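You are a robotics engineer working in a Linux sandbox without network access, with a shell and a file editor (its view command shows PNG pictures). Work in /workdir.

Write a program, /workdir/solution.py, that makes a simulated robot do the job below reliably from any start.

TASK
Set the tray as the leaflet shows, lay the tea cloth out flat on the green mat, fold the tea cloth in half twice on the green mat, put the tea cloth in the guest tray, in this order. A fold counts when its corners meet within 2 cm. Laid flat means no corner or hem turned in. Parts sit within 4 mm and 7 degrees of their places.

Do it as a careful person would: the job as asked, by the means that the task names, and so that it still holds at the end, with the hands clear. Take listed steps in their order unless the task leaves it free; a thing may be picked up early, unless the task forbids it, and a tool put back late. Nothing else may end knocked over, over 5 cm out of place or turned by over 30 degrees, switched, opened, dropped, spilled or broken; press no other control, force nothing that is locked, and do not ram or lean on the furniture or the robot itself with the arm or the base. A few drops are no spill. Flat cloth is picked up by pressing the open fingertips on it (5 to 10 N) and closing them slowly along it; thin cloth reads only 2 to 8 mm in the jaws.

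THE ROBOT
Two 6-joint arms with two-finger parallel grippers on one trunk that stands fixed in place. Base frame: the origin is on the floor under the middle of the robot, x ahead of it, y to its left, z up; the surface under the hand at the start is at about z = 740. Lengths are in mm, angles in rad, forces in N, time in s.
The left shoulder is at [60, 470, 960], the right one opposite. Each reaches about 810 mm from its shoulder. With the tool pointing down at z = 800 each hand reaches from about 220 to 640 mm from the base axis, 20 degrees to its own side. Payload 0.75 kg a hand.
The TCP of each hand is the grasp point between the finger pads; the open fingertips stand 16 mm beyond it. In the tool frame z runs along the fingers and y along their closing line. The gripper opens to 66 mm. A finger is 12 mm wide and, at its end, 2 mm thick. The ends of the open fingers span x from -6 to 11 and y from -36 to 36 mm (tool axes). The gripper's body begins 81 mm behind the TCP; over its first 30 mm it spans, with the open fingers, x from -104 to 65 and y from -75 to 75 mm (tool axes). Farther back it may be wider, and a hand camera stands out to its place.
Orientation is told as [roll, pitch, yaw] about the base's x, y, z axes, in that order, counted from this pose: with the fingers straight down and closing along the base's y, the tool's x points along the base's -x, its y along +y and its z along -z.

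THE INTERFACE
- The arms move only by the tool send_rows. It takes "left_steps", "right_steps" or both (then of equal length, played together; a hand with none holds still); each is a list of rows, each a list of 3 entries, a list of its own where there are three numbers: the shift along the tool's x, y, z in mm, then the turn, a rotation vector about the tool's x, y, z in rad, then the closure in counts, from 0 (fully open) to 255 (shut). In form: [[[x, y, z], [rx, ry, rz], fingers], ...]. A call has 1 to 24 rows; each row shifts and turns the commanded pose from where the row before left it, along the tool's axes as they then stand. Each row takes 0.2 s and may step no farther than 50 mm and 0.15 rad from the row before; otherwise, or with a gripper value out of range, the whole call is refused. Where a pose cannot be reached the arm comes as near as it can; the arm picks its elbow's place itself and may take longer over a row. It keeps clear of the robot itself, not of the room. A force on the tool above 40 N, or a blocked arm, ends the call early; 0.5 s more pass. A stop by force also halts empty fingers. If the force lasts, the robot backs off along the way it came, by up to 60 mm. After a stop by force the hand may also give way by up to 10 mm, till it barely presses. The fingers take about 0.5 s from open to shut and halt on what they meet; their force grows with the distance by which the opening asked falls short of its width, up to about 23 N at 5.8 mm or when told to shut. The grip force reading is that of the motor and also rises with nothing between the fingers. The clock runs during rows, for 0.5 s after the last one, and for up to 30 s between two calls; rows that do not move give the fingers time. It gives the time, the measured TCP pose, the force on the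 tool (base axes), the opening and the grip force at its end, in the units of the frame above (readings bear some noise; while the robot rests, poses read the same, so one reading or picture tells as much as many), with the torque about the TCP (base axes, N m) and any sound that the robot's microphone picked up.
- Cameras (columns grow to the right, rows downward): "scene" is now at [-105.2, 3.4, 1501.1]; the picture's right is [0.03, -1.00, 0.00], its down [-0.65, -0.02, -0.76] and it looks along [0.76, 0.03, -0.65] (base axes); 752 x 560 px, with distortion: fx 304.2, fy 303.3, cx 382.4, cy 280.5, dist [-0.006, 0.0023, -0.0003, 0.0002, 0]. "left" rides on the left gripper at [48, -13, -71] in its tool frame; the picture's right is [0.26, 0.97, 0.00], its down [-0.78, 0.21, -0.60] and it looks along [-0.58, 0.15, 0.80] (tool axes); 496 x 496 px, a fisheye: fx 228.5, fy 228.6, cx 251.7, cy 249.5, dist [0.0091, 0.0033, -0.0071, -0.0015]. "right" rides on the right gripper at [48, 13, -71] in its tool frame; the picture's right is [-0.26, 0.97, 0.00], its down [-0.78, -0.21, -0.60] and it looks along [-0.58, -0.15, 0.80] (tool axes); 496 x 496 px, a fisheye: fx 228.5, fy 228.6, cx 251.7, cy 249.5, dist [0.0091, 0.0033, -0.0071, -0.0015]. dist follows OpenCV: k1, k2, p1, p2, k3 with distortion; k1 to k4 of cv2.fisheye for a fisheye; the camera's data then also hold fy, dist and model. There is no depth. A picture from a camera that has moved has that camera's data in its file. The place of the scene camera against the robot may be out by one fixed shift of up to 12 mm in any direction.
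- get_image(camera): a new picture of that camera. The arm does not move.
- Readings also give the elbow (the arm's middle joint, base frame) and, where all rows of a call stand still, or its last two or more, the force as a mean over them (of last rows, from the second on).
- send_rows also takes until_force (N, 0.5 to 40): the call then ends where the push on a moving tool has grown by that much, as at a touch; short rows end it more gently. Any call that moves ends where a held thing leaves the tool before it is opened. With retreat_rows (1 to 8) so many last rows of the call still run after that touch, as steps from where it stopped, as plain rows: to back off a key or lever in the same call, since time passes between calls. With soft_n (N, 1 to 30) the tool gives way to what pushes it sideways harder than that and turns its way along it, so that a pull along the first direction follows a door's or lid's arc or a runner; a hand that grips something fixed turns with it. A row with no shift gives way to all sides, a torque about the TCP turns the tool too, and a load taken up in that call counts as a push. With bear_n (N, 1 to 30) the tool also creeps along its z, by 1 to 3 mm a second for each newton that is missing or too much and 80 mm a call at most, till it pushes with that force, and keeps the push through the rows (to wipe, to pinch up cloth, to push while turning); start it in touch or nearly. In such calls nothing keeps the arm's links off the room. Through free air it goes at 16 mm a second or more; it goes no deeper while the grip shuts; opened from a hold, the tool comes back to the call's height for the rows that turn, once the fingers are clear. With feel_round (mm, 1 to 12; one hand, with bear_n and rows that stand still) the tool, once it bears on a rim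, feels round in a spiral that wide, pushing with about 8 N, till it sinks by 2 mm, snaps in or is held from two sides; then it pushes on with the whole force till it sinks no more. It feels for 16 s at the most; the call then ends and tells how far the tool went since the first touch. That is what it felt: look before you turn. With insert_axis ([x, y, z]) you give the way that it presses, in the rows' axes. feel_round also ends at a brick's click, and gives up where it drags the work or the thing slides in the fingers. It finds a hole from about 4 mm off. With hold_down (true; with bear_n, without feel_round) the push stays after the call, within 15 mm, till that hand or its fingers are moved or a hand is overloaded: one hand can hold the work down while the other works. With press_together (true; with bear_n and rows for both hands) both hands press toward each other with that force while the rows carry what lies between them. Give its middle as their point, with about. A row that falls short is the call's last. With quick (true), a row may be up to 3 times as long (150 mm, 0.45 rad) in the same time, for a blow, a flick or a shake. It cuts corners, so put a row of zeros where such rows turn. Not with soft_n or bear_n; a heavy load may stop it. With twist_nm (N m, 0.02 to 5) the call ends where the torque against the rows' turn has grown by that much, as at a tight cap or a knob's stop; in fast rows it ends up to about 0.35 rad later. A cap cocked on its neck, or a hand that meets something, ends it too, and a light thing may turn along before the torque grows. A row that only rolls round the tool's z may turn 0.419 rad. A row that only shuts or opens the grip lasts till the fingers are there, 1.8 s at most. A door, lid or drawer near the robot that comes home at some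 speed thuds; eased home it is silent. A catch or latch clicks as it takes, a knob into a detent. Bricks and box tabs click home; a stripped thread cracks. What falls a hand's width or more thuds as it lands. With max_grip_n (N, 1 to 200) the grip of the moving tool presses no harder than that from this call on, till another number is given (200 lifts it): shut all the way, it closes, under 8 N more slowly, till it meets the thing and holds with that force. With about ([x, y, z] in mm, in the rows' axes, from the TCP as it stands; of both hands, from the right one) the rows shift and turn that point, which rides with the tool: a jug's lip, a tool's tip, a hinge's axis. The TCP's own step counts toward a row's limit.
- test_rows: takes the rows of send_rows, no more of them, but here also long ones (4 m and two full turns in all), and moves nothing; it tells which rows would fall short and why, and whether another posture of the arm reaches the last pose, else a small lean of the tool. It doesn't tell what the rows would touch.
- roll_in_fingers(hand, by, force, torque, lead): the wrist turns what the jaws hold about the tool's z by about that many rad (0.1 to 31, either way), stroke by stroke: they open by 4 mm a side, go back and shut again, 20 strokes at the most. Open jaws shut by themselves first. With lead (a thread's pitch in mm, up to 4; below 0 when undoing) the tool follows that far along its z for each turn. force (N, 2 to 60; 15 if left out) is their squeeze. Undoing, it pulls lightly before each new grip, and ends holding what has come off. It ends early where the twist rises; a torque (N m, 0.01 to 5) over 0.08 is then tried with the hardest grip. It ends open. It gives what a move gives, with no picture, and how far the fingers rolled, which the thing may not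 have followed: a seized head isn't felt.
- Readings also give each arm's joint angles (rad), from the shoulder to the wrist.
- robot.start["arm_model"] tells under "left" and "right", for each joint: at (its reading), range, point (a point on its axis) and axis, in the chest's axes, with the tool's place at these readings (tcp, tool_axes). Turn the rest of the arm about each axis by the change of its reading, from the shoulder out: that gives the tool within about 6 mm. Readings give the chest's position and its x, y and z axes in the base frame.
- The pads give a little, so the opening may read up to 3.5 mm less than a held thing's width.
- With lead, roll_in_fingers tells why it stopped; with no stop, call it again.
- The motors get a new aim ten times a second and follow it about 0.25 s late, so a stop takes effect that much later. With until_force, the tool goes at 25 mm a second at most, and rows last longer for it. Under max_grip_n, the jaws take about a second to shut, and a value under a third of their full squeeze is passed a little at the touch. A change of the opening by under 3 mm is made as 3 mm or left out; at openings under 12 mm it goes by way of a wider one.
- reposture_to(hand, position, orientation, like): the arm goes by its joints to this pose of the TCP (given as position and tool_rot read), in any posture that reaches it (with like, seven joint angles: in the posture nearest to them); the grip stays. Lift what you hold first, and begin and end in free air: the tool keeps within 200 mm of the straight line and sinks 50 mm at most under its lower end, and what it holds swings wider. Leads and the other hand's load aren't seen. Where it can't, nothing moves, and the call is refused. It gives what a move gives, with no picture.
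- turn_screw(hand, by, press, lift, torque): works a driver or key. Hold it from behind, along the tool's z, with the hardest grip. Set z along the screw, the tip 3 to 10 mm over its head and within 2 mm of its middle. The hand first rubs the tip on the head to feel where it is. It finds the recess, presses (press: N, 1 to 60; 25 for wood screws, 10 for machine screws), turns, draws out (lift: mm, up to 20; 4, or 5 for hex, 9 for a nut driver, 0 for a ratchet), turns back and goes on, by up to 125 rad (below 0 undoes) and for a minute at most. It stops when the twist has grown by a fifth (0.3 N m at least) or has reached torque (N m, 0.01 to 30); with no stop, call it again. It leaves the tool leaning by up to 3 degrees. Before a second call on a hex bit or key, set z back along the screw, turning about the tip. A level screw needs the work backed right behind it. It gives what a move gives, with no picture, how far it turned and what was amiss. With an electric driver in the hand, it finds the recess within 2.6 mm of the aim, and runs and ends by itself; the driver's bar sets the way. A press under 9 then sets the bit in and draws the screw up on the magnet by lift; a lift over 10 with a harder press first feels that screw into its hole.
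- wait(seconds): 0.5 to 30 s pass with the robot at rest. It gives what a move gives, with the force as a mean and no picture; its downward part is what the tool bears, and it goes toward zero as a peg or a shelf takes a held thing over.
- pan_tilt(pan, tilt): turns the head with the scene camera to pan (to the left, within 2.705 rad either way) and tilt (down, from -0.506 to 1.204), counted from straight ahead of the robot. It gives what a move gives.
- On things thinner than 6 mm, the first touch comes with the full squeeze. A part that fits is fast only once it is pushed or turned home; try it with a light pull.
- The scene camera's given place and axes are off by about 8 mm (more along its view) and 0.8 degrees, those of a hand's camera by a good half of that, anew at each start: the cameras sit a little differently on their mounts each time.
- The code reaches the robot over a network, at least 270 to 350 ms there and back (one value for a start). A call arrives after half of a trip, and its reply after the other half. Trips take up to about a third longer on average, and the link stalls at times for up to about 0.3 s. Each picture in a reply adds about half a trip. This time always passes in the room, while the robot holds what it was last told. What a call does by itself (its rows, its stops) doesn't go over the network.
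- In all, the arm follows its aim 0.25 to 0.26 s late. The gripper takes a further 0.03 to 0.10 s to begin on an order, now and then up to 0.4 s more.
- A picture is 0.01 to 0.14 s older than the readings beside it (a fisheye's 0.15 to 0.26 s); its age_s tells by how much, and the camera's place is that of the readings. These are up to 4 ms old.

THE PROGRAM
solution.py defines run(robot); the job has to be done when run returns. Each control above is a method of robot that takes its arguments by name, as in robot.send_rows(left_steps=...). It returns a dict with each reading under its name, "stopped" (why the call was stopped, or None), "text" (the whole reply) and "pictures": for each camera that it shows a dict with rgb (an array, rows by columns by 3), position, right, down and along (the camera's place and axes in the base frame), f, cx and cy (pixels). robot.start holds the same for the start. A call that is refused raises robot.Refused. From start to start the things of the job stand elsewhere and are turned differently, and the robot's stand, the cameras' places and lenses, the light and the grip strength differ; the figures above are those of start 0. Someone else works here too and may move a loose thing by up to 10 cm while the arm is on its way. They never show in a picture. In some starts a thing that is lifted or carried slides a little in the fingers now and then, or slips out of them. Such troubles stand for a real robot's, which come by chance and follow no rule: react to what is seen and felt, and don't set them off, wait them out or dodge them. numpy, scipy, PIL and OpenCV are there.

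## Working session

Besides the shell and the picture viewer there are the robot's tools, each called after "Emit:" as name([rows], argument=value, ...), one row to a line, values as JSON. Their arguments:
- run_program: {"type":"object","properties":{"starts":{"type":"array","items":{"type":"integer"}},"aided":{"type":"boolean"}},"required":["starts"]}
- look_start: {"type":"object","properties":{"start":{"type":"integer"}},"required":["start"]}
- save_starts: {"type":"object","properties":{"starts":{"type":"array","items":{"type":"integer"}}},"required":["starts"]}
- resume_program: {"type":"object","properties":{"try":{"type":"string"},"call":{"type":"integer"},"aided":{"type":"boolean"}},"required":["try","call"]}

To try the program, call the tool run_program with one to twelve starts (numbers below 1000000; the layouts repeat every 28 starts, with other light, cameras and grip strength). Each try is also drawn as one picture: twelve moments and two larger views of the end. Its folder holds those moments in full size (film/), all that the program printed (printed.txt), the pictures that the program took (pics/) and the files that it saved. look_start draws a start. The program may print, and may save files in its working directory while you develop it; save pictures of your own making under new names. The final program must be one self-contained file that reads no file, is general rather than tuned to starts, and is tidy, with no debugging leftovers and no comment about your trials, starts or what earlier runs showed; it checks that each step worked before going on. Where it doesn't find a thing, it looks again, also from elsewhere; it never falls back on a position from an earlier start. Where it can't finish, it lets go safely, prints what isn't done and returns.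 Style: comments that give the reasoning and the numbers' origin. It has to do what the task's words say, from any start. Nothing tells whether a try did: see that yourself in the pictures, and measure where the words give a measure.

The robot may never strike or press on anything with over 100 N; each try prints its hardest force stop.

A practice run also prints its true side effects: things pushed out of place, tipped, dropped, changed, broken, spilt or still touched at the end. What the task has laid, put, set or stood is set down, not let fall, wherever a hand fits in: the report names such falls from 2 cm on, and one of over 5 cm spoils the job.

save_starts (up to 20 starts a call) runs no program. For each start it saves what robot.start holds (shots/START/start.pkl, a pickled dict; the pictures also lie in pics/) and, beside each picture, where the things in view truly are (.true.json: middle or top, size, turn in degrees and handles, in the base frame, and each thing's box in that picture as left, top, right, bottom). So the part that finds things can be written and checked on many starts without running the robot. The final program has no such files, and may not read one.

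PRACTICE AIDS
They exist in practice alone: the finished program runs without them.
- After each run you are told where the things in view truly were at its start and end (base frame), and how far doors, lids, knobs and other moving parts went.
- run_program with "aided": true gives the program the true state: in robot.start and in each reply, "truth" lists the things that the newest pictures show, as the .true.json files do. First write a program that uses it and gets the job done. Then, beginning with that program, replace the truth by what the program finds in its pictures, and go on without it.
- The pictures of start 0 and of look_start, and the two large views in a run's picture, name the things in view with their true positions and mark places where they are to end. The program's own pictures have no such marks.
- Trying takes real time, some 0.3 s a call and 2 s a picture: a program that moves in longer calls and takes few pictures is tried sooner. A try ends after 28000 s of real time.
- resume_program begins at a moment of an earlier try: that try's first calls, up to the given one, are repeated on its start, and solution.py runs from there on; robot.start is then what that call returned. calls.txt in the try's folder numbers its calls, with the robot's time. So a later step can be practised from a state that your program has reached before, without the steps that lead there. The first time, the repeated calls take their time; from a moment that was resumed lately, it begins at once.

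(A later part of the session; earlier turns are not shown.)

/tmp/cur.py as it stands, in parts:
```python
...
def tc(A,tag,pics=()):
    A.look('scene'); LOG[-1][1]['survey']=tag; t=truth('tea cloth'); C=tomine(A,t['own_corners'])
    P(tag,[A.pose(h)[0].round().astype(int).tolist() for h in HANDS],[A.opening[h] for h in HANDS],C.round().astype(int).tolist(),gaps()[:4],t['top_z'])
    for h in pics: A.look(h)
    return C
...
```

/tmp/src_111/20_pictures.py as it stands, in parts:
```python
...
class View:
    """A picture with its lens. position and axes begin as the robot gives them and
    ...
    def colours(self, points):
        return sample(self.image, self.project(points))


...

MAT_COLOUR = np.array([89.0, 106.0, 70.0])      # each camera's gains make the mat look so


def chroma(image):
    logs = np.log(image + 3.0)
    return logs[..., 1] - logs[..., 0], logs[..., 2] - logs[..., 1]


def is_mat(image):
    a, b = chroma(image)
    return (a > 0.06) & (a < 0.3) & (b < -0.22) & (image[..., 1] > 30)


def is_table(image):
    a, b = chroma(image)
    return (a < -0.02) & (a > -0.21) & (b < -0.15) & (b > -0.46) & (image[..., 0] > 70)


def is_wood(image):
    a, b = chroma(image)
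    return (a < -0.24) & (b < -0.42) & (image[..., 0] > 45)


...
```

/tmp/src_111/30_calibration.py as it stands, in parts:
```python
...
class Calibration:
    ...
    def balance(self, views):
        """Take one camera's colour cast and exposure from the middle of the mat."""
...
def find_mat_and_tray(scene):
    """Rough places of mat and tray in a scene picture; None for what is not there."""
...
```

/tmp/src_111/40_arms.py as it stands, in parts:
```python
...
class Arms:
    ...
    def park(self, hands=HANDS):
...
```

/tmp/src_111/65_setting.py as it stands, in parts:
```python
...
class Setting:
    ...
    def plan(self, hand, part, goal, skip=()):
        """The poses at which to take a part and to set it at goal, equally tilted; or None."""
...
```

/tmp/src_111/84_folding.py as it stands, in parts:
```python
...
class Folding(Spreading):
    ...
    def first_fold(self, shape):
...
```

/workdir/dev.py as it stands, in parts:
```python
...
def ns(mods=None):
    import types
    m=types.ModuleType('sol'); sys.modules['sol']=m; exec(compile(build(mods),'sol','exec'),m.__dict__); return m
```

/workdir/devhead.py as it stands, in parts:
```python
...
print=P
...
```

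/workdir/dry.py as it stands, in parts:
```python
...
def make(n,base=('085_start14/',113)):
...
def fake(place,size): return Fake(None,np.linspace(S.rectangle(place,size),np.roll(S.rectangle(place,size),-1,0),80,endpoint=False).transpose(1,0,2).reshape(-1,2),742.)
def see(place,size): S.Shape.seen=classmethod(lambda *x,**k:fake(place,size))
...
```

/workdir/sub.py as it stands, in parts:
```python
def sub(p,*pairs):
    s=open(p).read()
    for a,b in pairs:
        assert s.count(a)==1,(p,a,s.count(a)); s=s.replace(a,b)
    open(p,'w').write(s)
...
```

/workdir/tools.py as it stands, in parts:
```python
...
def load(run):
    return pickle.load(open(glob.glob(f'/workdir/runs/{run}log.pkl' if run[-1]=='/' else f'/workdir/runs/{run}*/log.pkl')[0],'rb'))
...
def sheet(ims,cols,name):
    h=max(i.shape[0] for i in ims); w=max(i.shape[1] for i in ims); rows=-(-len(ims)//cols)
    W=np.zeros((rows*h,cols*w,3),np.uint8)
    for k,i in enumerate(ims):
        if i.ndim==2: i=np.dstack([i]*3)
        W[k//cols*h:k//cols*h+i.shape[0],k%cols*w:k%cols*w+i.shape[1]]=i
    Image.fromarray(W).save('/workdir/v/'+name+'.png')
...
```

View /workdir/v/a.png

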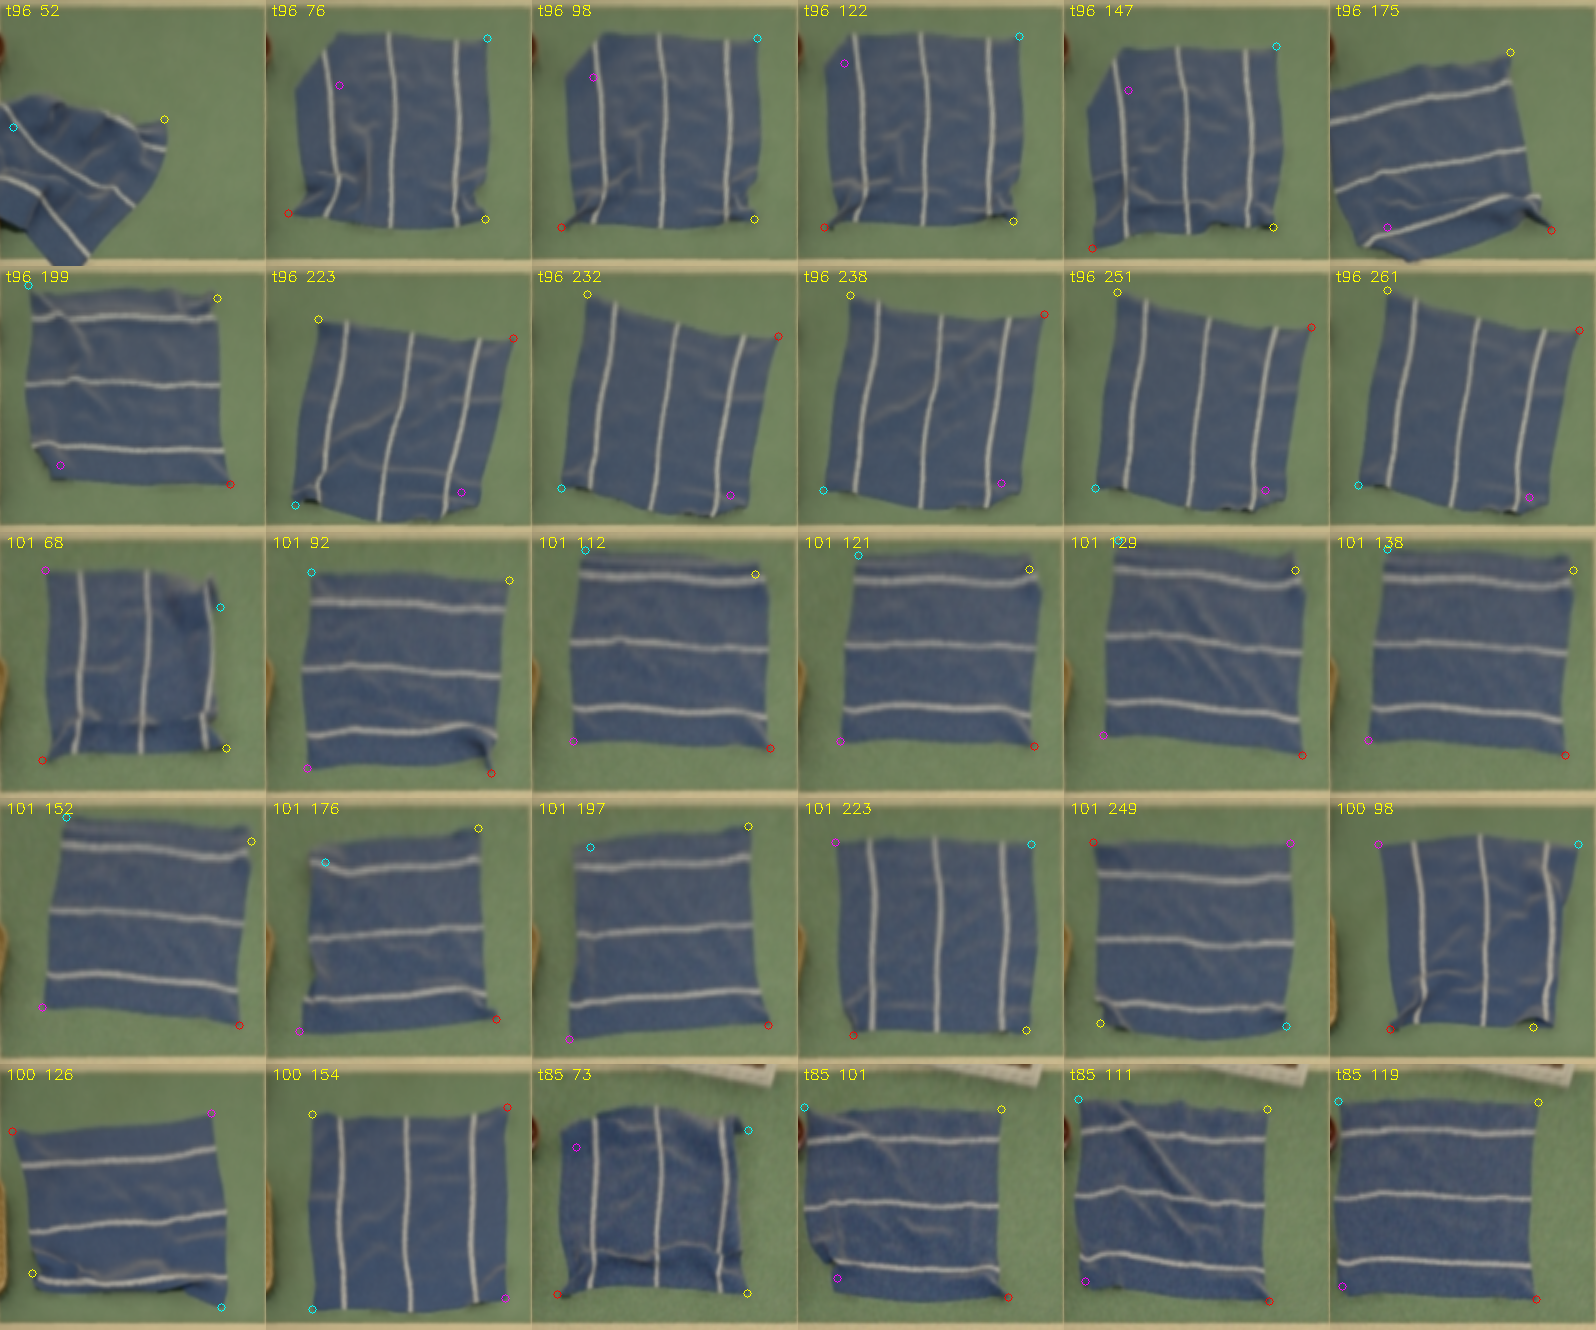

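```bash
cd /workdir && sed -n 1,75p src/30_calibration.py; ls runs/111_start89/pics | head
```

```text
# ------------------------------------------------------------- calibration
# The readings are off by degrees, but in a steady way: each joint has an offset, each
# arm's foot and each camera a small shift. These are fitted at the start, together with
# the places of mat and tray, so that the edges of mat, tray and fingertips fall where
# the pictures show them. All later work is done in the frame that results.

MAT_SIZE = np.array([380.0, 400.0])
TRAY_SIZE = np.array([300.0, 206.0])
TRAY_TOP = TABLE + 16.0
TRAY_FLOOR = TABLE + 6.0
COMPARTMENT = np.array([-47.0, 0.0])    # the middle of the cloth's place, in the tray's axes
COMPARTMENT_SIZE = 190.0
# A fingertip's outline in the tool frame, with y counted outward from its pad: the
# tip's two corners, a point up its back and one up its pad. Triangulated from hand
# pictures at several openings; the finger on the camera's side comes first.
FINGERTIP = np.array([
    [[8.43, 0.48, 17.97], [-1.24, 0.02, 16.33], [13.38, 12.06, -7.6], [-12.37, 3.21, -11.6]],
    [[8.45, 0.11, 16.77], [-1.44, -0.07, 16.35], [12.49, 14.37, -7.6], [-11.76, 2.85, -11.6]]])
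TIP = np.array([3.5, 0.0, 16.5])    # the middle between the fingertips

# What is fitted, and how far (mm, rad) it is expected to lie from the given value.
ARM_SPREAD = np.r_[0.02, 0.02, 0.02, 0.05, 0.05, 0.06,     # joint offsets
                   5, 5, 4, 0.005, 0.005,                  # the foot's shift and lean
                   4, 4, 4, 0.005, 0.005, 0.005]           # the camera on its mount
SPREAD = {"left": ARM_SPREAD, "right": ARM_SPREAD, "scene": np.r_[9, 9, 9, 0.01, 0.01, 0.01],
          "mat": np.r_[40, 40, 0.1], "tray": np.r_[40, 40, 0.1]}
# The surfaces that meet at each kind of edge, and over how many pixels.
BORDERS = {"mat": (is_mat, is_table, 4), "tray": (is_wood, is_table, 4), "fingers": (is_finger, is_lit, 3)}


class Calibration:
    def __init__(self, mat, tray):
        self.guess = {name: np.zeros(len(spread)) for name, spread in SPREAD.items()}
        self.guess.update(mat=np.array(mat, float), tray=np.array(tray, float))
        self.value = {name: guess.copy() for name, guess in self.guess.items()}
        self.sightings = []
        self.gain = {}

    def tool(self, hand, q):
        """True TCP and tool axes at read joint angles."""
        x = self.value[hand]
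        position, axes = forward(hand, q + x[:6])[:2]
        lean = turn([x[9], x[10], 0])
        return SHOULDER[hand] + x[6:9] + lean @ (position - SHOULDER[hand]), lean @ axes

    def joints(self, hand, position, axes):
        """The joint readings at which the tool truly has this pose; None if out of reach."""
        x = self.value[hand]
        back = turn([x[9], x[10], 0]).T
        q = inverse(hand, SHOULDER[hand] + back @ (position - SHOULDER[hand] - x[6:9]), back @ axes)
        if q is None or (q - x[:6] < JOINT_LOW).any() or (q - x[:6] > JOINT_HIGH).any():
            return None
        return q - x[:6]

    def mount(self, hand):
        x = self.value[hand]
        return MOUNT[hand][0] + x[11:14], turn(x[14:17]) @ MOUNT[hand][1]

    def place(self, view):
        """Give a view its true position and axes."""
        if view.name in HANDS:
            view.tcp, view.tool = self.tool(view.name, view.joints)
            shift, axes = self.mount(view.name)
            view.position, view.axes = view.tcp + view.tool @ shift, view.tool @ axes
        else:
            x = self.value["scene"]
            view.position, view.axes = view.given_position + x[:3], turn(x[3:]) @ view.given_axes
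        return view

    def _edges(self, kind, view):
        """The model's edges as (from, to), each with its surface on the left as seen."""
        if kind == "fingers":
            lines = []
            for s in (1.0, -1.0):
000_left.json
000_left.png
000_right.json
000_right.png
000_scene.json
000_scene.png
005_scene.json
005_scene.png
008_scene.json
008_scene.png
```

```bash
cd /workdir && sed -n '/^def find_mat_and_tray/,/^def [a-z_]*(/p' src/30_calibration.py; sed -n '/def balance/,/^$/p' src/30_calibration.py; grep -n "def box_of" -A12 src/*.py; cat > t64.py <<'E'
from tools import *
import dev
S=dev.ns(); L=load('111_start89/'); ims=[]
for i,(n,k,r) in enumerate(L):
    if n=='get_image':
        v=S.View('scene',r['pictures']['scene']); print(i,S.find_mat_and_tray(v))
        if len(ims)<2:
            im=np.uint8(v.image); ims.append(im); m=np.dstack([S.is_wood(v.image),S.is_mat(v.image),S.is_table(v.image)])*255; ims.append(np.uint8(m))
            for P in ((465,-70,740),(460,-400,750),(460,-650,740)): c=v.colours(np.array([P],float)); print(c,S.chroma(c))
sheet(ims,2,'a')
E
python3 t64.py
```

```text
def find_mat_and_tray(scene):
    """Rough places of mat and tray in a scene picture; None for what is not there."""
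    plan = Plan(scene, (500, 0), (700, 1500), TABLE, 3.0)
    mat = tray = None
    for outline in plan.blobs(opened(is_mat(plan.image), 5), 0.5 * MAT_SIZE.prod())[:1]:
        mat, size = box_of(outline)
        mat[:2] = world(mat, (MAT_SIZE - size) / 2)     # measured from the near right corner
    least = 0.25
    for outline in plan.blobs(opened(is_wood(plan.image), 5), 0.6 * TRAY_SIZE.prod()):
        place, size = box_of(outline)
        if size[1] > size[0]:
            place[2], size = wrap(place[2] + np.pi / 2, np.pi), size[::-1]
        misfit = abs(np.log(size / TRAY_SIZE)).max()
        if misfit < least:
            tray, least = place, misfit
    return mat, tray

    def balance(self, views):
        """Take one camera's colour cast and exposure from the middle of the mat."""
        points = at(world(self.value["mat"], np.mgrid[-130:130:10, -130:130:10].reshape(2, -1).T), TABLE)
        colours = np.concatenate([view.colours(points) for view in views])
        green = (colours[:, 1] > 50) & (colours[:, 1] > colours[:, 0]) & (colours[:, 1] > colours[:, 2])
        if green.sum() > 100:
            gain = self.gain[views[0].name] = np.float32(MAT_COLOUR / np.median(colours[green], 0))
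            for view in views:
                view.image *= gain

src/30_calibration.py:170:def box_of(outline):
src/30_calibration.py-171-    """Place (x, y, yaw within 45 degrees) and size of the smallest rectangle round an outline."""
src/30_calibration.py-172-    centre, size, angle = cv2.minAreaRect(np.asarray(outline, np.float32))
src/30_calibration.py-173-    yaw = wrap(np.radians(angle), np.pi / 2)
src/30_calibration.py-174-    swapped = abs(wrap(np.radians(angle) - yaw, np.pi)) > 1
src/30_calibration.py-175-    return np.r_[centre, yaw], np.array(size[::-1] if swapped else size)
src/30_calibration.py-176-
src/30_calibration.py-177-
src/30_calibration.py-178-def find_mat_and_tray(scene):
src/30_calibration.py-179-    """Rough places of mat and tray in a scene picture; None for what is not there."""
src/30_calibration.py-180-    plan = Plan(scene, (500, 0), (700, 1500), TABLE, 3.0)
src/30_calibration.py-181-    mat = tray = None
src/30_calibration.py-182-    for outline in plan.blobs(opened(is_mat(plan.image), 5), 0.5 * MAT_SIZE.prod())[:1]:
4 (None, None)
[[ 81.52204  113.53759   91.169624]] (array([0.3212018], dtype=float32), array([-0.21311617], dtype=float32))
[[134.97389  106.71391   53.469986]] (array([-0.22918844], dtype=float32), array([-0.66416645], dtype=float32))
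[[170.09445 178.23549 149.91922]] (array([0.04595995], dtype=float32), array([-0.16988754], dtype=float32))
7 (None, None)
10 (None, None)
13 (None, None)
```

View /workdir/v/a.png

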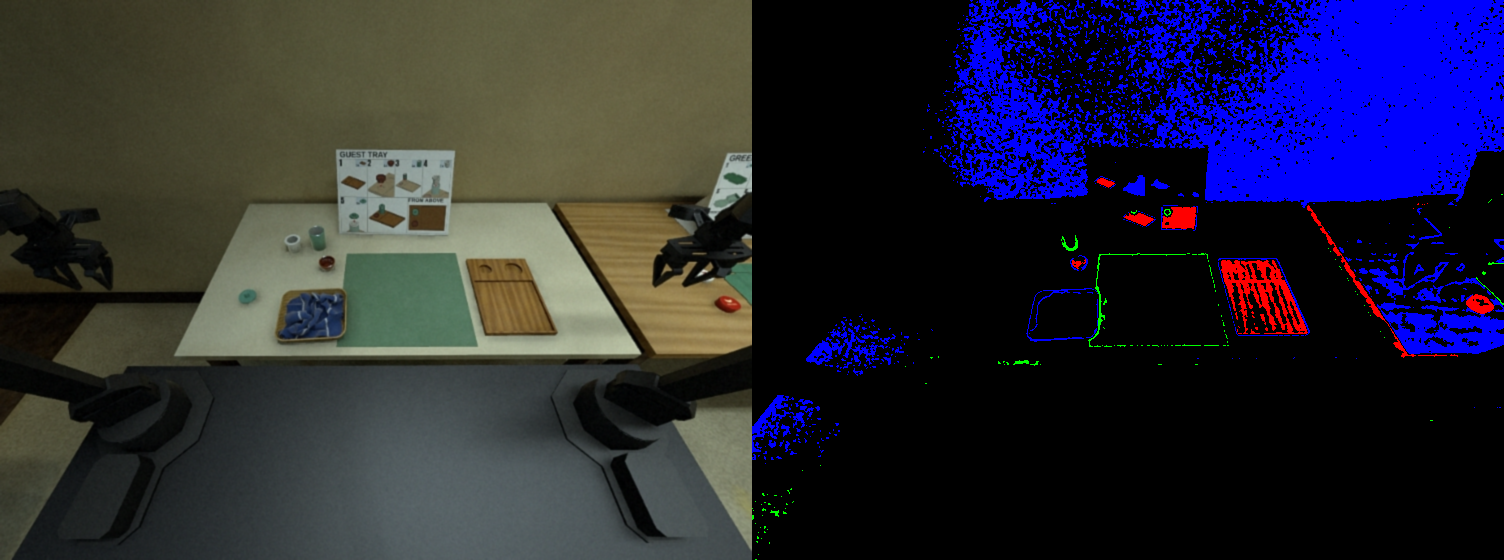

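```bash
cd /workdir && python3 - <<'E'
from sub import *
sub('src/30_calibration.py',('''    mat = tray = None
    for outline in plan''','''    # The brighter half of what lies ahead is the table's top, which tells the colour cast.
    ahead = plan.image[(abs(plan.grid - [470, -30]) < [180, 520]).all(-1)]
    plan.image *= TABLE_COLOUR / np.median(ahead[ahead.sum(1) >= np.median(ahead.sum(1))] + 1, 0)
    mat = tray = None
    for outline in plan'''),
('''        green = (colours[:, 1] > 50) & (colours[:, 1] > colours[:, 0]) & (colours[:, 1] > colours[:, 2])
''','''        green = (colours[:, 1] > 50) & (colours[:, 1] > 0.85 * colours.max(1))
'''))
sub('src/20_pictures.py',('''mat look so
''','''mat look so
TABLE_COLOUR = np.array([184.0, 165.0, 122.0])
'''))
E
cat > t65.py <<'E'
from tools import *
import dev
S=dev.ns(); np.set_printoptions(precision=1,suppress=True); bad=0; n=0; errs=[]; tc=[]
for d in sorted(glob.glob('runs/1[01]*_start*/log.pkl')):
    if not any(x in d for x in('106_','110_','111_','103_')): continue
    L=pickle.load(open(d,'rb'))
    for n_,k,r in L[:6]:
        if n_=='get_image':
            v=S.View('scene',r['pictures']['scene']); t={x['name']:x for x in r['truth']}; m,tr=S.find_mat_and_tray(v); n+=1
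            if m is None or tr is None: print('BAD',d); continue
            M=np.array(t['green mat']['top'][:2]); errs.append(np.r_[m[:2]-M,tr[:2]-M-[-5,-330]])
            c=S.Calibration(m,tr); c.balance([v]); tc.append(v.colours(np.array([[460.,M[1]-480,740]]))[0])
print(n,np.mean(errs,0),np.std(errs,0),np.abs(errs).max(0),np.mean(tc,0))
for d in sorted(glob.glob('shots/*/start.pkl')):
    v=S.View('scene',pickle.load(open(d,'rb'))['pictures']['scene']); m,tr=S.find_mat_and_tray(v); print(int(m is not None),int(tr is not None),end=' | ')
E
python3 t65.py; cat > t66.py <<'E'
import dry
from dry import *
dry.f=1; dry.tray=2
ha=S.hands_apart; log=[]
def h(p):
    r=ha(p); log.append((r,p)); return r
S.hands_apart=h
for n,fl in ((9,(455,35,.1)),(9,(455,35,0)),(9,(455,35,-.1)),(1,(455,-70,.1)),(1,(455,-70,-.1)),(1,(485,-40,.1)),(2,(415,35,0.))):
    J=make(n); a=J.arms; a.closure=dict.fromkeys(S.HANDS,0); a.park()
    flat=np.array(fl,float); see(flat,(300,292)); J.see_tips=lambda v,e,w:e; J.note=lambda t:(log.clear() if t=='lifted' else None)
    try: J.first_fold(fake(flat,(300,292)))
    except S.Trouble as t: print(t)
    print(n,fl,[int(r) for r,p in log[:45]])
E
python3 t66.py | grep -v "left'"; python3 - <<'E'
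from tools import *
L=load('111_start93/')
for i in range(144,148): print(i,L[i][0],L[i][2].get('text','')[:400].replace('\n',' | '))
E
```

```text
the hands would touch each other
9 (455, 35, 0.1) [18, 14, 11, 7, 5, 3, 1, -1, -6, 0, 4, 7, 10, 14, 17, 19, 16, 12, 9, 6, 5, 5, 6, 8, 10, 12, 14, 15]
the hands would touch each other
9 (455, 35, 0) [16, 13, 9, 6, 4, 2, 0, -1, -5, -2, 2, 5, 8, 11, 15, 18, 19, 15, 11, 8, 6, 5, 5, 6, 8, 10, 12, 14, 15]
the hands would touch each other
9 (455, 35, -0.1) [16, 12, 9, 6, 3, 1, 0, 0, -4, -4, 0, 5, 6, 10, 13, 17, 19, 19, 15, 11, 8, 6, 6, 6, 7, 8, 10, 12, 14, 15]
the hands would touch each other
1 (455, -70, 0.1) [17, 12, 9, 5, 3, 0, 0, -3, -5, -1, 1, 5, 8, 12, 14, 16, 14, 11, 9, 7, 6, 6, 7, 8, 10, 13, 14, 15]
1 (455, -70, -0.1) [20, 17, 14, 12, 10, 9, 8, 8, 2, 3, 6, 7, 9, 10, 12, 14, 16, 16, 13, 10, 8, 7, 6, 6, 7, 8, 10, 13, 14, 15, 8, 12, 16, 17, 17, 17, 17, 17, 17, 16, 16, 15, 15, 14, 15]
the hands would touch each other
1 (485, -40, 0.1) [17, 13, 9, 5, 3, 1, 0, -3, -5, 0, 2, 6, 9, 12, 15, 17, 14, 10, 8, 6, 5, 6, 6, 8, 10, 13, 14, 15]
the hands would touch each other
2 (415, 35, 0.0) [16, 12, 8, 4, 2, 0, -1, -3, -6, -2, 1, 4, 7, 10, 13, 15, 17, 15, 12, 9, 7, 7, 7, 7, 9, 11, 13, 15, 16]
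144 get_image taken
145 send_rows time: 346.9 | left_position: [448.6, 154.3, 923.6] | left_tool_rot: [0.05, 0.065, -1.474] | left_contact_force: [1.0, -0.3, -2.0] | left_ft_torque: [-0.08, -0.01, 0.01] | left_grip_width: 2.1 | left_grasp_force: 32.9 | left_joint angles: [0.716, 0.557, 0.0, 1.218, -0.084, 1.381, -0.744] | left_elbow: [217.9, 332.8, 1182.9] | right_position: [469.2, -91.0, 918.4] | right_tool_rot: [-0.061, 0.044, 1.679] | right_contact_
146 get_image taken
147 send_rows time: 351.1 | left_position: [390.5, 155.8, 767.7] | left_tool_rot: [0.014, -0.244, -1.531] | left_contact_force: [1.0, -0.5, 0.9] | left_ft_torque: [0.04, 0.06, -0.01] | left_grip_width: 2.1 | left_grasp_force: 33.2 | left_joint angles: [0.686, 0.578, 0.0, 1.803, 0.305, 0.609, -1.082] | left_elbow: [226.0, 335.0, 1179.0] | right_position: [416.2, -100.8, 767.3] | right_tool_rot: [-0.059, -0.269, 1.719] | right_contactTraceback (most recent call last):
  File "/workdir/t65.py", line 9, in <module>
    v=S.View('scene',r['pictures']['scene']); t={x['name']:x for x in r['truth']}; m,tr=S.find_mat_and_tray(v); n+=1
                     ~~~~~~~~~~~~~^^^^^^^^^
KeyError: 'scene'
```

```bash
cd /workdir; wc -l src/*.py; cat src/84_folding.py
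```

```text
   155 src/10_geometry.py
   163 src/20_pictures.py
   197 src/30_calibration.py
   335 src/40_arms.py
   121 src/50_room.py
   126 src/60_seeing_parts.py
   323 src/65_setting.py
   146 src/70_seeing_cloth.py
   264 src/80_cloth.py
   284 src/82_spreading.py
   262 src/84_folding.py
   118 src/86_cloth.py
  2494 total


# ----------------------------------------------------------------- folding
# A strip's or a packet's place has its x from the first crease to the hems. The crease
# lies toward the robot, so the strip runs from right to left.

HALF = CLOTH / 2
LOWEST_LEAN = 0.73      # leaning further, a gripper's body would meet the table
FOLD_GRIP = 49.0        # the cloth buckles in steps of a sixth of 100 mm; this takes three of them
FOLD_HANG = HALF - 16   # what hangs below the fingertips from a pinched fold line
FOLD_INSET = 17.0       # from an edge to the middle of the 12 mm wide fingertips
STRIP = np.array([HALF, CLOTH])


def outline_of(place, size):
    """Points round a rectangle."""
    corners = rectangle(place, size)
    return np.linspace(corners, np.roll(corners, -1, 0), 6, endpoint=False).reshape(-1, 2)


def on_crease(lean, over):
    """The left hand's axes at a strip's crease, in the strip's axes, with the cloth turned over by that angle."""
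    return about_y(-lean) @ tool_axes(np.pi / 2 + over)


def on_hems(lean, over):
    """The same for the right hand at the strip's end, slanted toward the crease."""
    lean = np.pi / 2 - (np.pi / 2 - lean) * np.cos(over)    # it stays above the cloth, whichever face is up
    return turn([-over, 0, 0]) @ tool_axes(SLANT + np.pi, lean, SLANT + np.pi / 2)


class Folding(Spreading):
    bias = dict.fromkeys(HANDS, 0.0)    # how far beyond the middle the fold line is pinched

    # ---- the first fold
    # Carried corner to corner, so stiff a cloth buckles into a Z. So the hands pinch the fold line
    # itself and lift it: both halves then hang side by side, equally long, and are laid down together.

    def fold_line(self, tips):
        """The pinches at the middles of the two side hems, whose ends are tips[hand], near one first."""
        poses = {}
        for hand, (near, far) in tips.items():
            inward = left_of(unit(far - near)) * -SIDE[hand]
            poses[hand] = self.touching(hand, (near + far) / 2 + FOLD_INSET * inward, bearing(inward), FOLD_GRIP)
        if not all(poses.values()):
            raise Trouble("there is no room to pinch the fold line")
        return poses

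    def see_tips(self, view, ends, within):
        """Those corners anew, from a hand's own camera: the outline's ends along their hem."""
        tips = []
        for end, other in zip(ends, ends[::-1]):
            shape = Shape.seen(view, end, 130.0, scale=0.5, least_area=800)
            corner = shape and shape.nearest(end, within)
            if not corner:
                raise Trouble("a corner of the tea cloth is not where it was")
            way = unit(end - other)
            tips.append(corner.point + way * ((shape.outmost(way, corner.point, 9) - corner.point) @ way))
        return np.array(tips)

    def pinch_fold_line(self, shape):
        """Pinch the middles of both side hems. Returns the poses."""
        arms = self.arms
        tips = np.array([corner.tip for corner in shape.square()])
        tips = {"left": tips[[3, 2]], "right": tips[[0, 1]]}
        self.come_over({hand: arms.swung(hand, point + 120 * UP, axes) for hand, (point, axes) in self.fold_line(tips).items()}, FULL_OPEN)
        arms.grip(HANDS, [FULL_OPEN])
        views = {hand: arms.look(hand) for hand in HANDS}
        tips = {hand: self.see_tips(views[hand], ends, 25) for hand, ends in tips.items()}
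        poses = self.fold_line({hand: ends + self.bias[hand] * unit(ends[1] - ends[0]) for hand, ends in tips.items()})
        for hand, (point, axes) in poses.items():      # the hem is seldom quite straight
            near = Shape.seen(views[hand], point, 130.0, scale=0.5, least_area=800)
            if near:
                poses[hand] = at(near.inside(point[:2], heading(yaw_of(axes)), FOLD_INSET), point[2]), axes
        # A pinch that has taken one step of the cloth too many reads over 8 mm.
        if not self.pinch(poses, FOLD_GRIP, 48.0, within=1.8) and max(arms.opening.values()) < 5:
            # If the crease has formed a step beside the middle, one half looks some 25 mm the longer.
            arms.grip(HANDS, [0])
            drawn = {hand: self.see_tips(arms.look(hand), ends + 0.1 * (ends[::-1] - ends), 35) for hand, ends in tips.items()}
            longer = {hand: np.diff(norm(ends - arms.pose(hand)[0][:2]))[0] for hand, ends in drawn.items()}
            print(longer)
            if max(map(abs, longer.values())) < 15:
                return poses
            self.bias = {hand: 3.0 * np.sign(longer[hand]) * (abs(longer[hand]) >= 15) for hand in HANDS}
        self.bear_down(poses, PINCH_FORCE - 1)
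        arms.glide(HANDS, np.linspace(14, FULL_OPEN, 9))
        raise Trouble("the fold line could not be pinched evenly")

    def hanging(self, place, span, stations):
        """The hands' paths with the fold line; the stations are like those of LAY."""
        paths = {hand: [] for hand in HANDS}
        for ahead, aside, height, twist, *leans in stations:
            middle = np.r_[world(place, [TAB - HALF / 2 + ahead, aside]), place[2] + twist]
            for hand, lean, over in zip(HANDS, leans, (0.0, np.pi)):
                tilt = CREASE_TILT[hand] * min(leans[0] / 0.7, 1)
                axes = about_z(middle[2]) @ turn([tilt, 0, 0]) @ on_crease(lean, over)
                paths[hand].append(self.arms.swung(hand, at(world(middle, [0, -SIDE[hand] * span / 2]), TABLE + height), axes))
        if not all(paths["left"] + paths["right"]):
            raise Trouble("the hands can't reach where the strip has to go")
        return paths

    def first_fold(self, shape):
        arms, place = self.arms, self.strip_place()
        *middle, angle, span = Pair(arms, self.room, self.pinch_fold_line(shape)).start
        # Straight up first, so that both halves are drawn in alike.
        lifted = np.r_[local(place, middle) + [HALF / 2 - TAB, 0], 165, wrap(angle + np.pi / 2 - place[2]), 0, 0]
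        arms.move(self.hanging(place, span, [lifted]), 14)
        self.note("lifted")
        arms.move(self.hanging(place, span, np.linspace(lifted, LAY[0], 5)[1:]), STEADY)
        arms.grip(HANDS, [0] * 3)       # the swinging dies away
        arms.move(self.hanging(place, span, LAY[1:]), 10)
        # By now the halves cling to each other, and the far hand is at the end of its reach.
        arms.grip(["right"], [32.0])
        arms.shift(["right"], lambda axes: (16 * UP, [0, -25, 50], [0, -130, 110]), 14)
        arms.park(["right"])
        arms.move({"left": self.leaning("left", at(world(place, [TAB - HALF / 2 + 16, -span / 2]), TABLE + 18),
                                        lambda lean: about_z(place[2]) @ on_crease(lean, 0.0), LOWEST_LEAN)}, 10)
        self.note("laid")
        return place

    def strip_place(self):
        """Where the strip is laid: pointing at the robot, with its hems toward the tray."""
        low, high = self.free_width()
        return np.array([min(TURNED_X, self.mat[0] + 40),
                         max(np.clip(high - 160, -130, -100), min(low + 82, -60)), -np.pi / 2])

    def leaning(self, hand, point, axes_at, lean):
        """The pose at point with as much of that lean as there is room for."""
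        for lean in np.arange(lean, -0.01, -0.08):
            pose = self.arms.unwound(hand, point, axes_at(lean), -SIDE[hand])
            if self.fits(hand, pose, 14.0):
                return pose
        raise Trouble("the %s hand can't reach where the cloth has to go" % hand)

    def strip(self, shape):
        """The place of a cloth that lies neatly folded once; else None."""
        place = shape.place + [0, 0, 0 if shape.size[0] < shape.size[1] else -np.pi / 2]
        place[2] = wrap(place[2] + np.pi / 4, np.pi) - np.pi / 4
        corners = [shape.nearest(point, 25) for point in rectangle(place, STRIP)]
        if not all(corners):
            return None
        # Hems that miss each other by 20 mm make the strip 20 mm longer or 10 mm wider.
        tips = local(place, [corner.tip for corner in corners])
        widths, lengths = tips[[1, 2], 0] - tips[[0, 3], 0], tips[[3, 2], 1] - tips[[0, 1], 1]
        self.measured = widths, lengths
        return place if (abs(widths - 149) < 13).all() and (abs(lengths - 300) < 17).all() else None

    # ---- the second fold
    # Two layers that hang free splay apart, and a pinch from above often misses the lower one. So the
    # strip is turned to point at the robot; the hands take its near end by the faces and turn it over
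    # like a page, while the far end stays on the mat.

    def take_corners(self, place):
        """The left hand raises the crease's end over the strip. The end's edge then stands as a straight
        spike on the hems' corners, and the right hand shuts sideways on both of them."""
        arms, axes = self.arms, about_z(place[2])
        point = arms.pose("left")[0]
        arms.move({"left": [self.leaning("left", point + axes @ way, lambda lean: axes @ on_crease(lean, over), lean)
                            for way, lean, over in RAISE]}, SLOW)
        self.note("raised")
        tip = world(place, np.array([HALF / 2, -HALF]) + DRAWN_IN)
        along = axes[:, 1]
        # Rolled so that the lower finger can slide in under the spike, the hand need not twist it much later.
        held = tool_axes(place[2] + np.pi / 2 + SPIKE_YAW, SPIKE_TILT) @ about_z(SPIKE_ROLL)
        for deeper in (0.0, 7.0, 14.0):
            tip = self.see_spike(place, tip[:2])
            edge = unit(arms.pose("left")[0] - FOLD_INSET * along - tip)
            grip = tip + SPIKE_GRIP[0] * edge + (SPIKE_GRIP[1] + deeper) * along
            start = grip + axes @ SPIKE_UNDER - SPIKE_OPEN / 2 * held[:, 1] if SPIKE_ROLL else grip
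            path = [arms.swung("right", start - back * along + rise * UP, held)
                    for back, rise in ((42 + deeper, 14), (36 + deeper, 2), (0, 0))]
            if not all(pose and self.room.clearance(pose, SPIKE_OPEN, ["deck"]) > 2 for pose in path):
                raise Trouble("there is no room to grip the hems' corners")
            arms.move({"right": path}, SLOW, SPIKE_OPEN)
            self.note("under")
            if SPIKE_ROLL:
                arms.move({"right": (grip, path[-1][1])}, 4, (SPIKE_OPEN, 14.0))
            else:
                arms.glide(["right"], np.linspace(FULL_OPEN, 14, 6)[1:])
            arms.grip(["right"], [0, 0])
            self.note("shut")
            if arms.opening["right"] > 2.05:        # one layer alone reads under 2 mm
                return
            arms.glide(["right"], np.linspace(14, 24, 3))
            arms.move({"right": path[::-1]}, SLOW, (24.0, SPIKE_OPEN))
        raise Trouble("the hems' corners could not be gripped together")

    def see_spike(self, place, near):
        """The spike's tip. It may hang clear of the mat, so the lines of sight from two places are crossed."""
        arms, sights = self.arms, []
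        for aside in (70, 15):
            hover = at(near, TABLE + 60) + about_z(place[2]) @ [aside, -15, 0]
            self.come_over({"right": arms.swung("right", hover, tool_axes(place[2] + np.pi / 2 + 0.25, 0.7))}, FULL_OPEN)
            arms.grip(["right"], [FULL_OPEN])
            view = arms.look("right")
            shape = Shape.seen(view, near, 160.0, TABLE + 3, 0.5, 500)
            if shape is None:
                raise Trouble("the hems' corners are not to be seen")
            spot = at(shape.outmost(heading(place[2] - 1.0), near, 50), shape.z)
            sights.append((spot, (view.position - spot) / (view.position - spot)[2]))
        (first, first_way), (spot, way) = sights
        rise = (first - spot) @ (way - first_way) / norm(way - first_way) ** 2
        self.spiked = spot, rise
        return spot + np.clip(rise, 1, 30) * way

    def note(self, tag):
        pass

    def page(self, foot, span, stations):
        """The hands' paths with the strip's end. foot is the place of the other end. A station is the
        fingertips' distance from that, their height, and the angle by which the end has turned over."""
        paths = {hand: [] for hand in HANDS}
        for distance, height, angle in stations:
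            left, right = at(world(foot, [[HEMS_INSET - span, -distance], [HEMS_INSET, -distance]]), TABLE + height)
            # The left wrist's range ends short of the half turn.
            paths["left"].append(self.leaning("left", left, lambda lean: about_z(foot[2]) @ on_crease(lean, min(angle, 2.65)),
                                              LOWEST_LEAN + 0.35 * np.sin(angle)))
            paths["right"].append(self.leaning("right", right, lambda lean: about_z(foot[2]) @ on_hems(lean, angle), LOWEST_LEAN))
        return paths

    def second_fold(self, place):
        arms, yaw = self.arms, place[2]
        self.take_corners(place)
        # Lifting draws the far end in to where the hands reach it.
        span = norm(arms.pose("left")[0] - arms.pose("right")[0]) - 2
        foot = np.r_[world(place, [0, HALF]), yaw]
        goal = np.array([max(FOOT_X, self.mat[0] - MAT_SIZE[0] / 2 + HALF + 15), place[1] + 18, yaw])
        up = [self.page(foot, span, [(270, 80, 0.5)]), self.page(goal, span, LIFTED)]
        arms.move({hand: up[0][hand] + up[1][hand] for hand in HANDS}, SLOW)
        foot = self.see_foot(goal)
        shares = np.array([0.0, 0.22, 0.44, 0.6, 0.78, 0.89, 1.0]) * np.pi / 2
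        stations = np.c_[HALF - 5 - PAGE * np.sin(shares), 10 + (PAGE - 10) * np.cos(shares), np.pi / 2 + shares]
        arms.move(self.page(foot, span, stations), SLOW)
        self.slip_off(HANDS)

    def see_foot(self, foot):
        """The place of the strip's far end, which lies about at foot."""
        self.arms.grip(HANDS, [0])
        shape = Shape.seen(self.arms.look("scene"), foot[:2], 320.0, least_area=3000)
        if shape is None:
            raise Trouble("the strip's far end is not to be seen")
        out, along = heading(foot[2]), left_of(heading(foot[2]))
        crease, hems = (shape.outmost(s * out + along, world(foot, [s * HALF / 2, 0]), 80) for s in (-1, 1))
        if abs(norm(hems - crease) - HALF) > 30:
            raise Trouble("the strip's far end does not lie flat")
        return np.r_[(hems + crease) / 2, bearing(hems - crease)]


TURNED_X = 475.0
TAB = 16.0
CREASE_TILT = {"left": 0.2, "right": 0.55}
LAY = np.array([[175, -15, 175, 0, 1.0, 0.35], [175, -15, 152, 0, 1.0, 0.35], [146, -15, 137, 0, 1.0, 0.35], [116, -15, 123, 0, 1.0, 0.35],
                [88, -15, 106, 0, 0.92, 0.3], [62, -12, 87, 0, 0.82, 0.2], [46, -6, 70, 0, 0.75, 0.1], [34, 0, 50, 0, 0.7, 0.0]])
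FOOT_X = 450.0
RAISE = (((5, 6, 30), 0.85, 0.1), ((36, 25, 92), 1.0, 0.2))
DRAWN_IN = np.array([-20.0, -3.0])      # how the corners move when the crease is raised
SLANT = 0.1
LIFTED = ((175, 110, 0.9), (170, 145, 1.3))
PAGE = np.array([116, 114, 111, 108, 110, 116, 123])
HEMS_INSET = 57.0
SPIKE_YAW, SPIKE_TILT, SPIKE_ROLL, SPIKE_GRIP = 0.45, 0.75, -0.9, (19.0, 20.0)
SPIKE_OPEN, SPIKE_UNDER = 56.0, np.array([-12.0, 0.0, -12.0])
```

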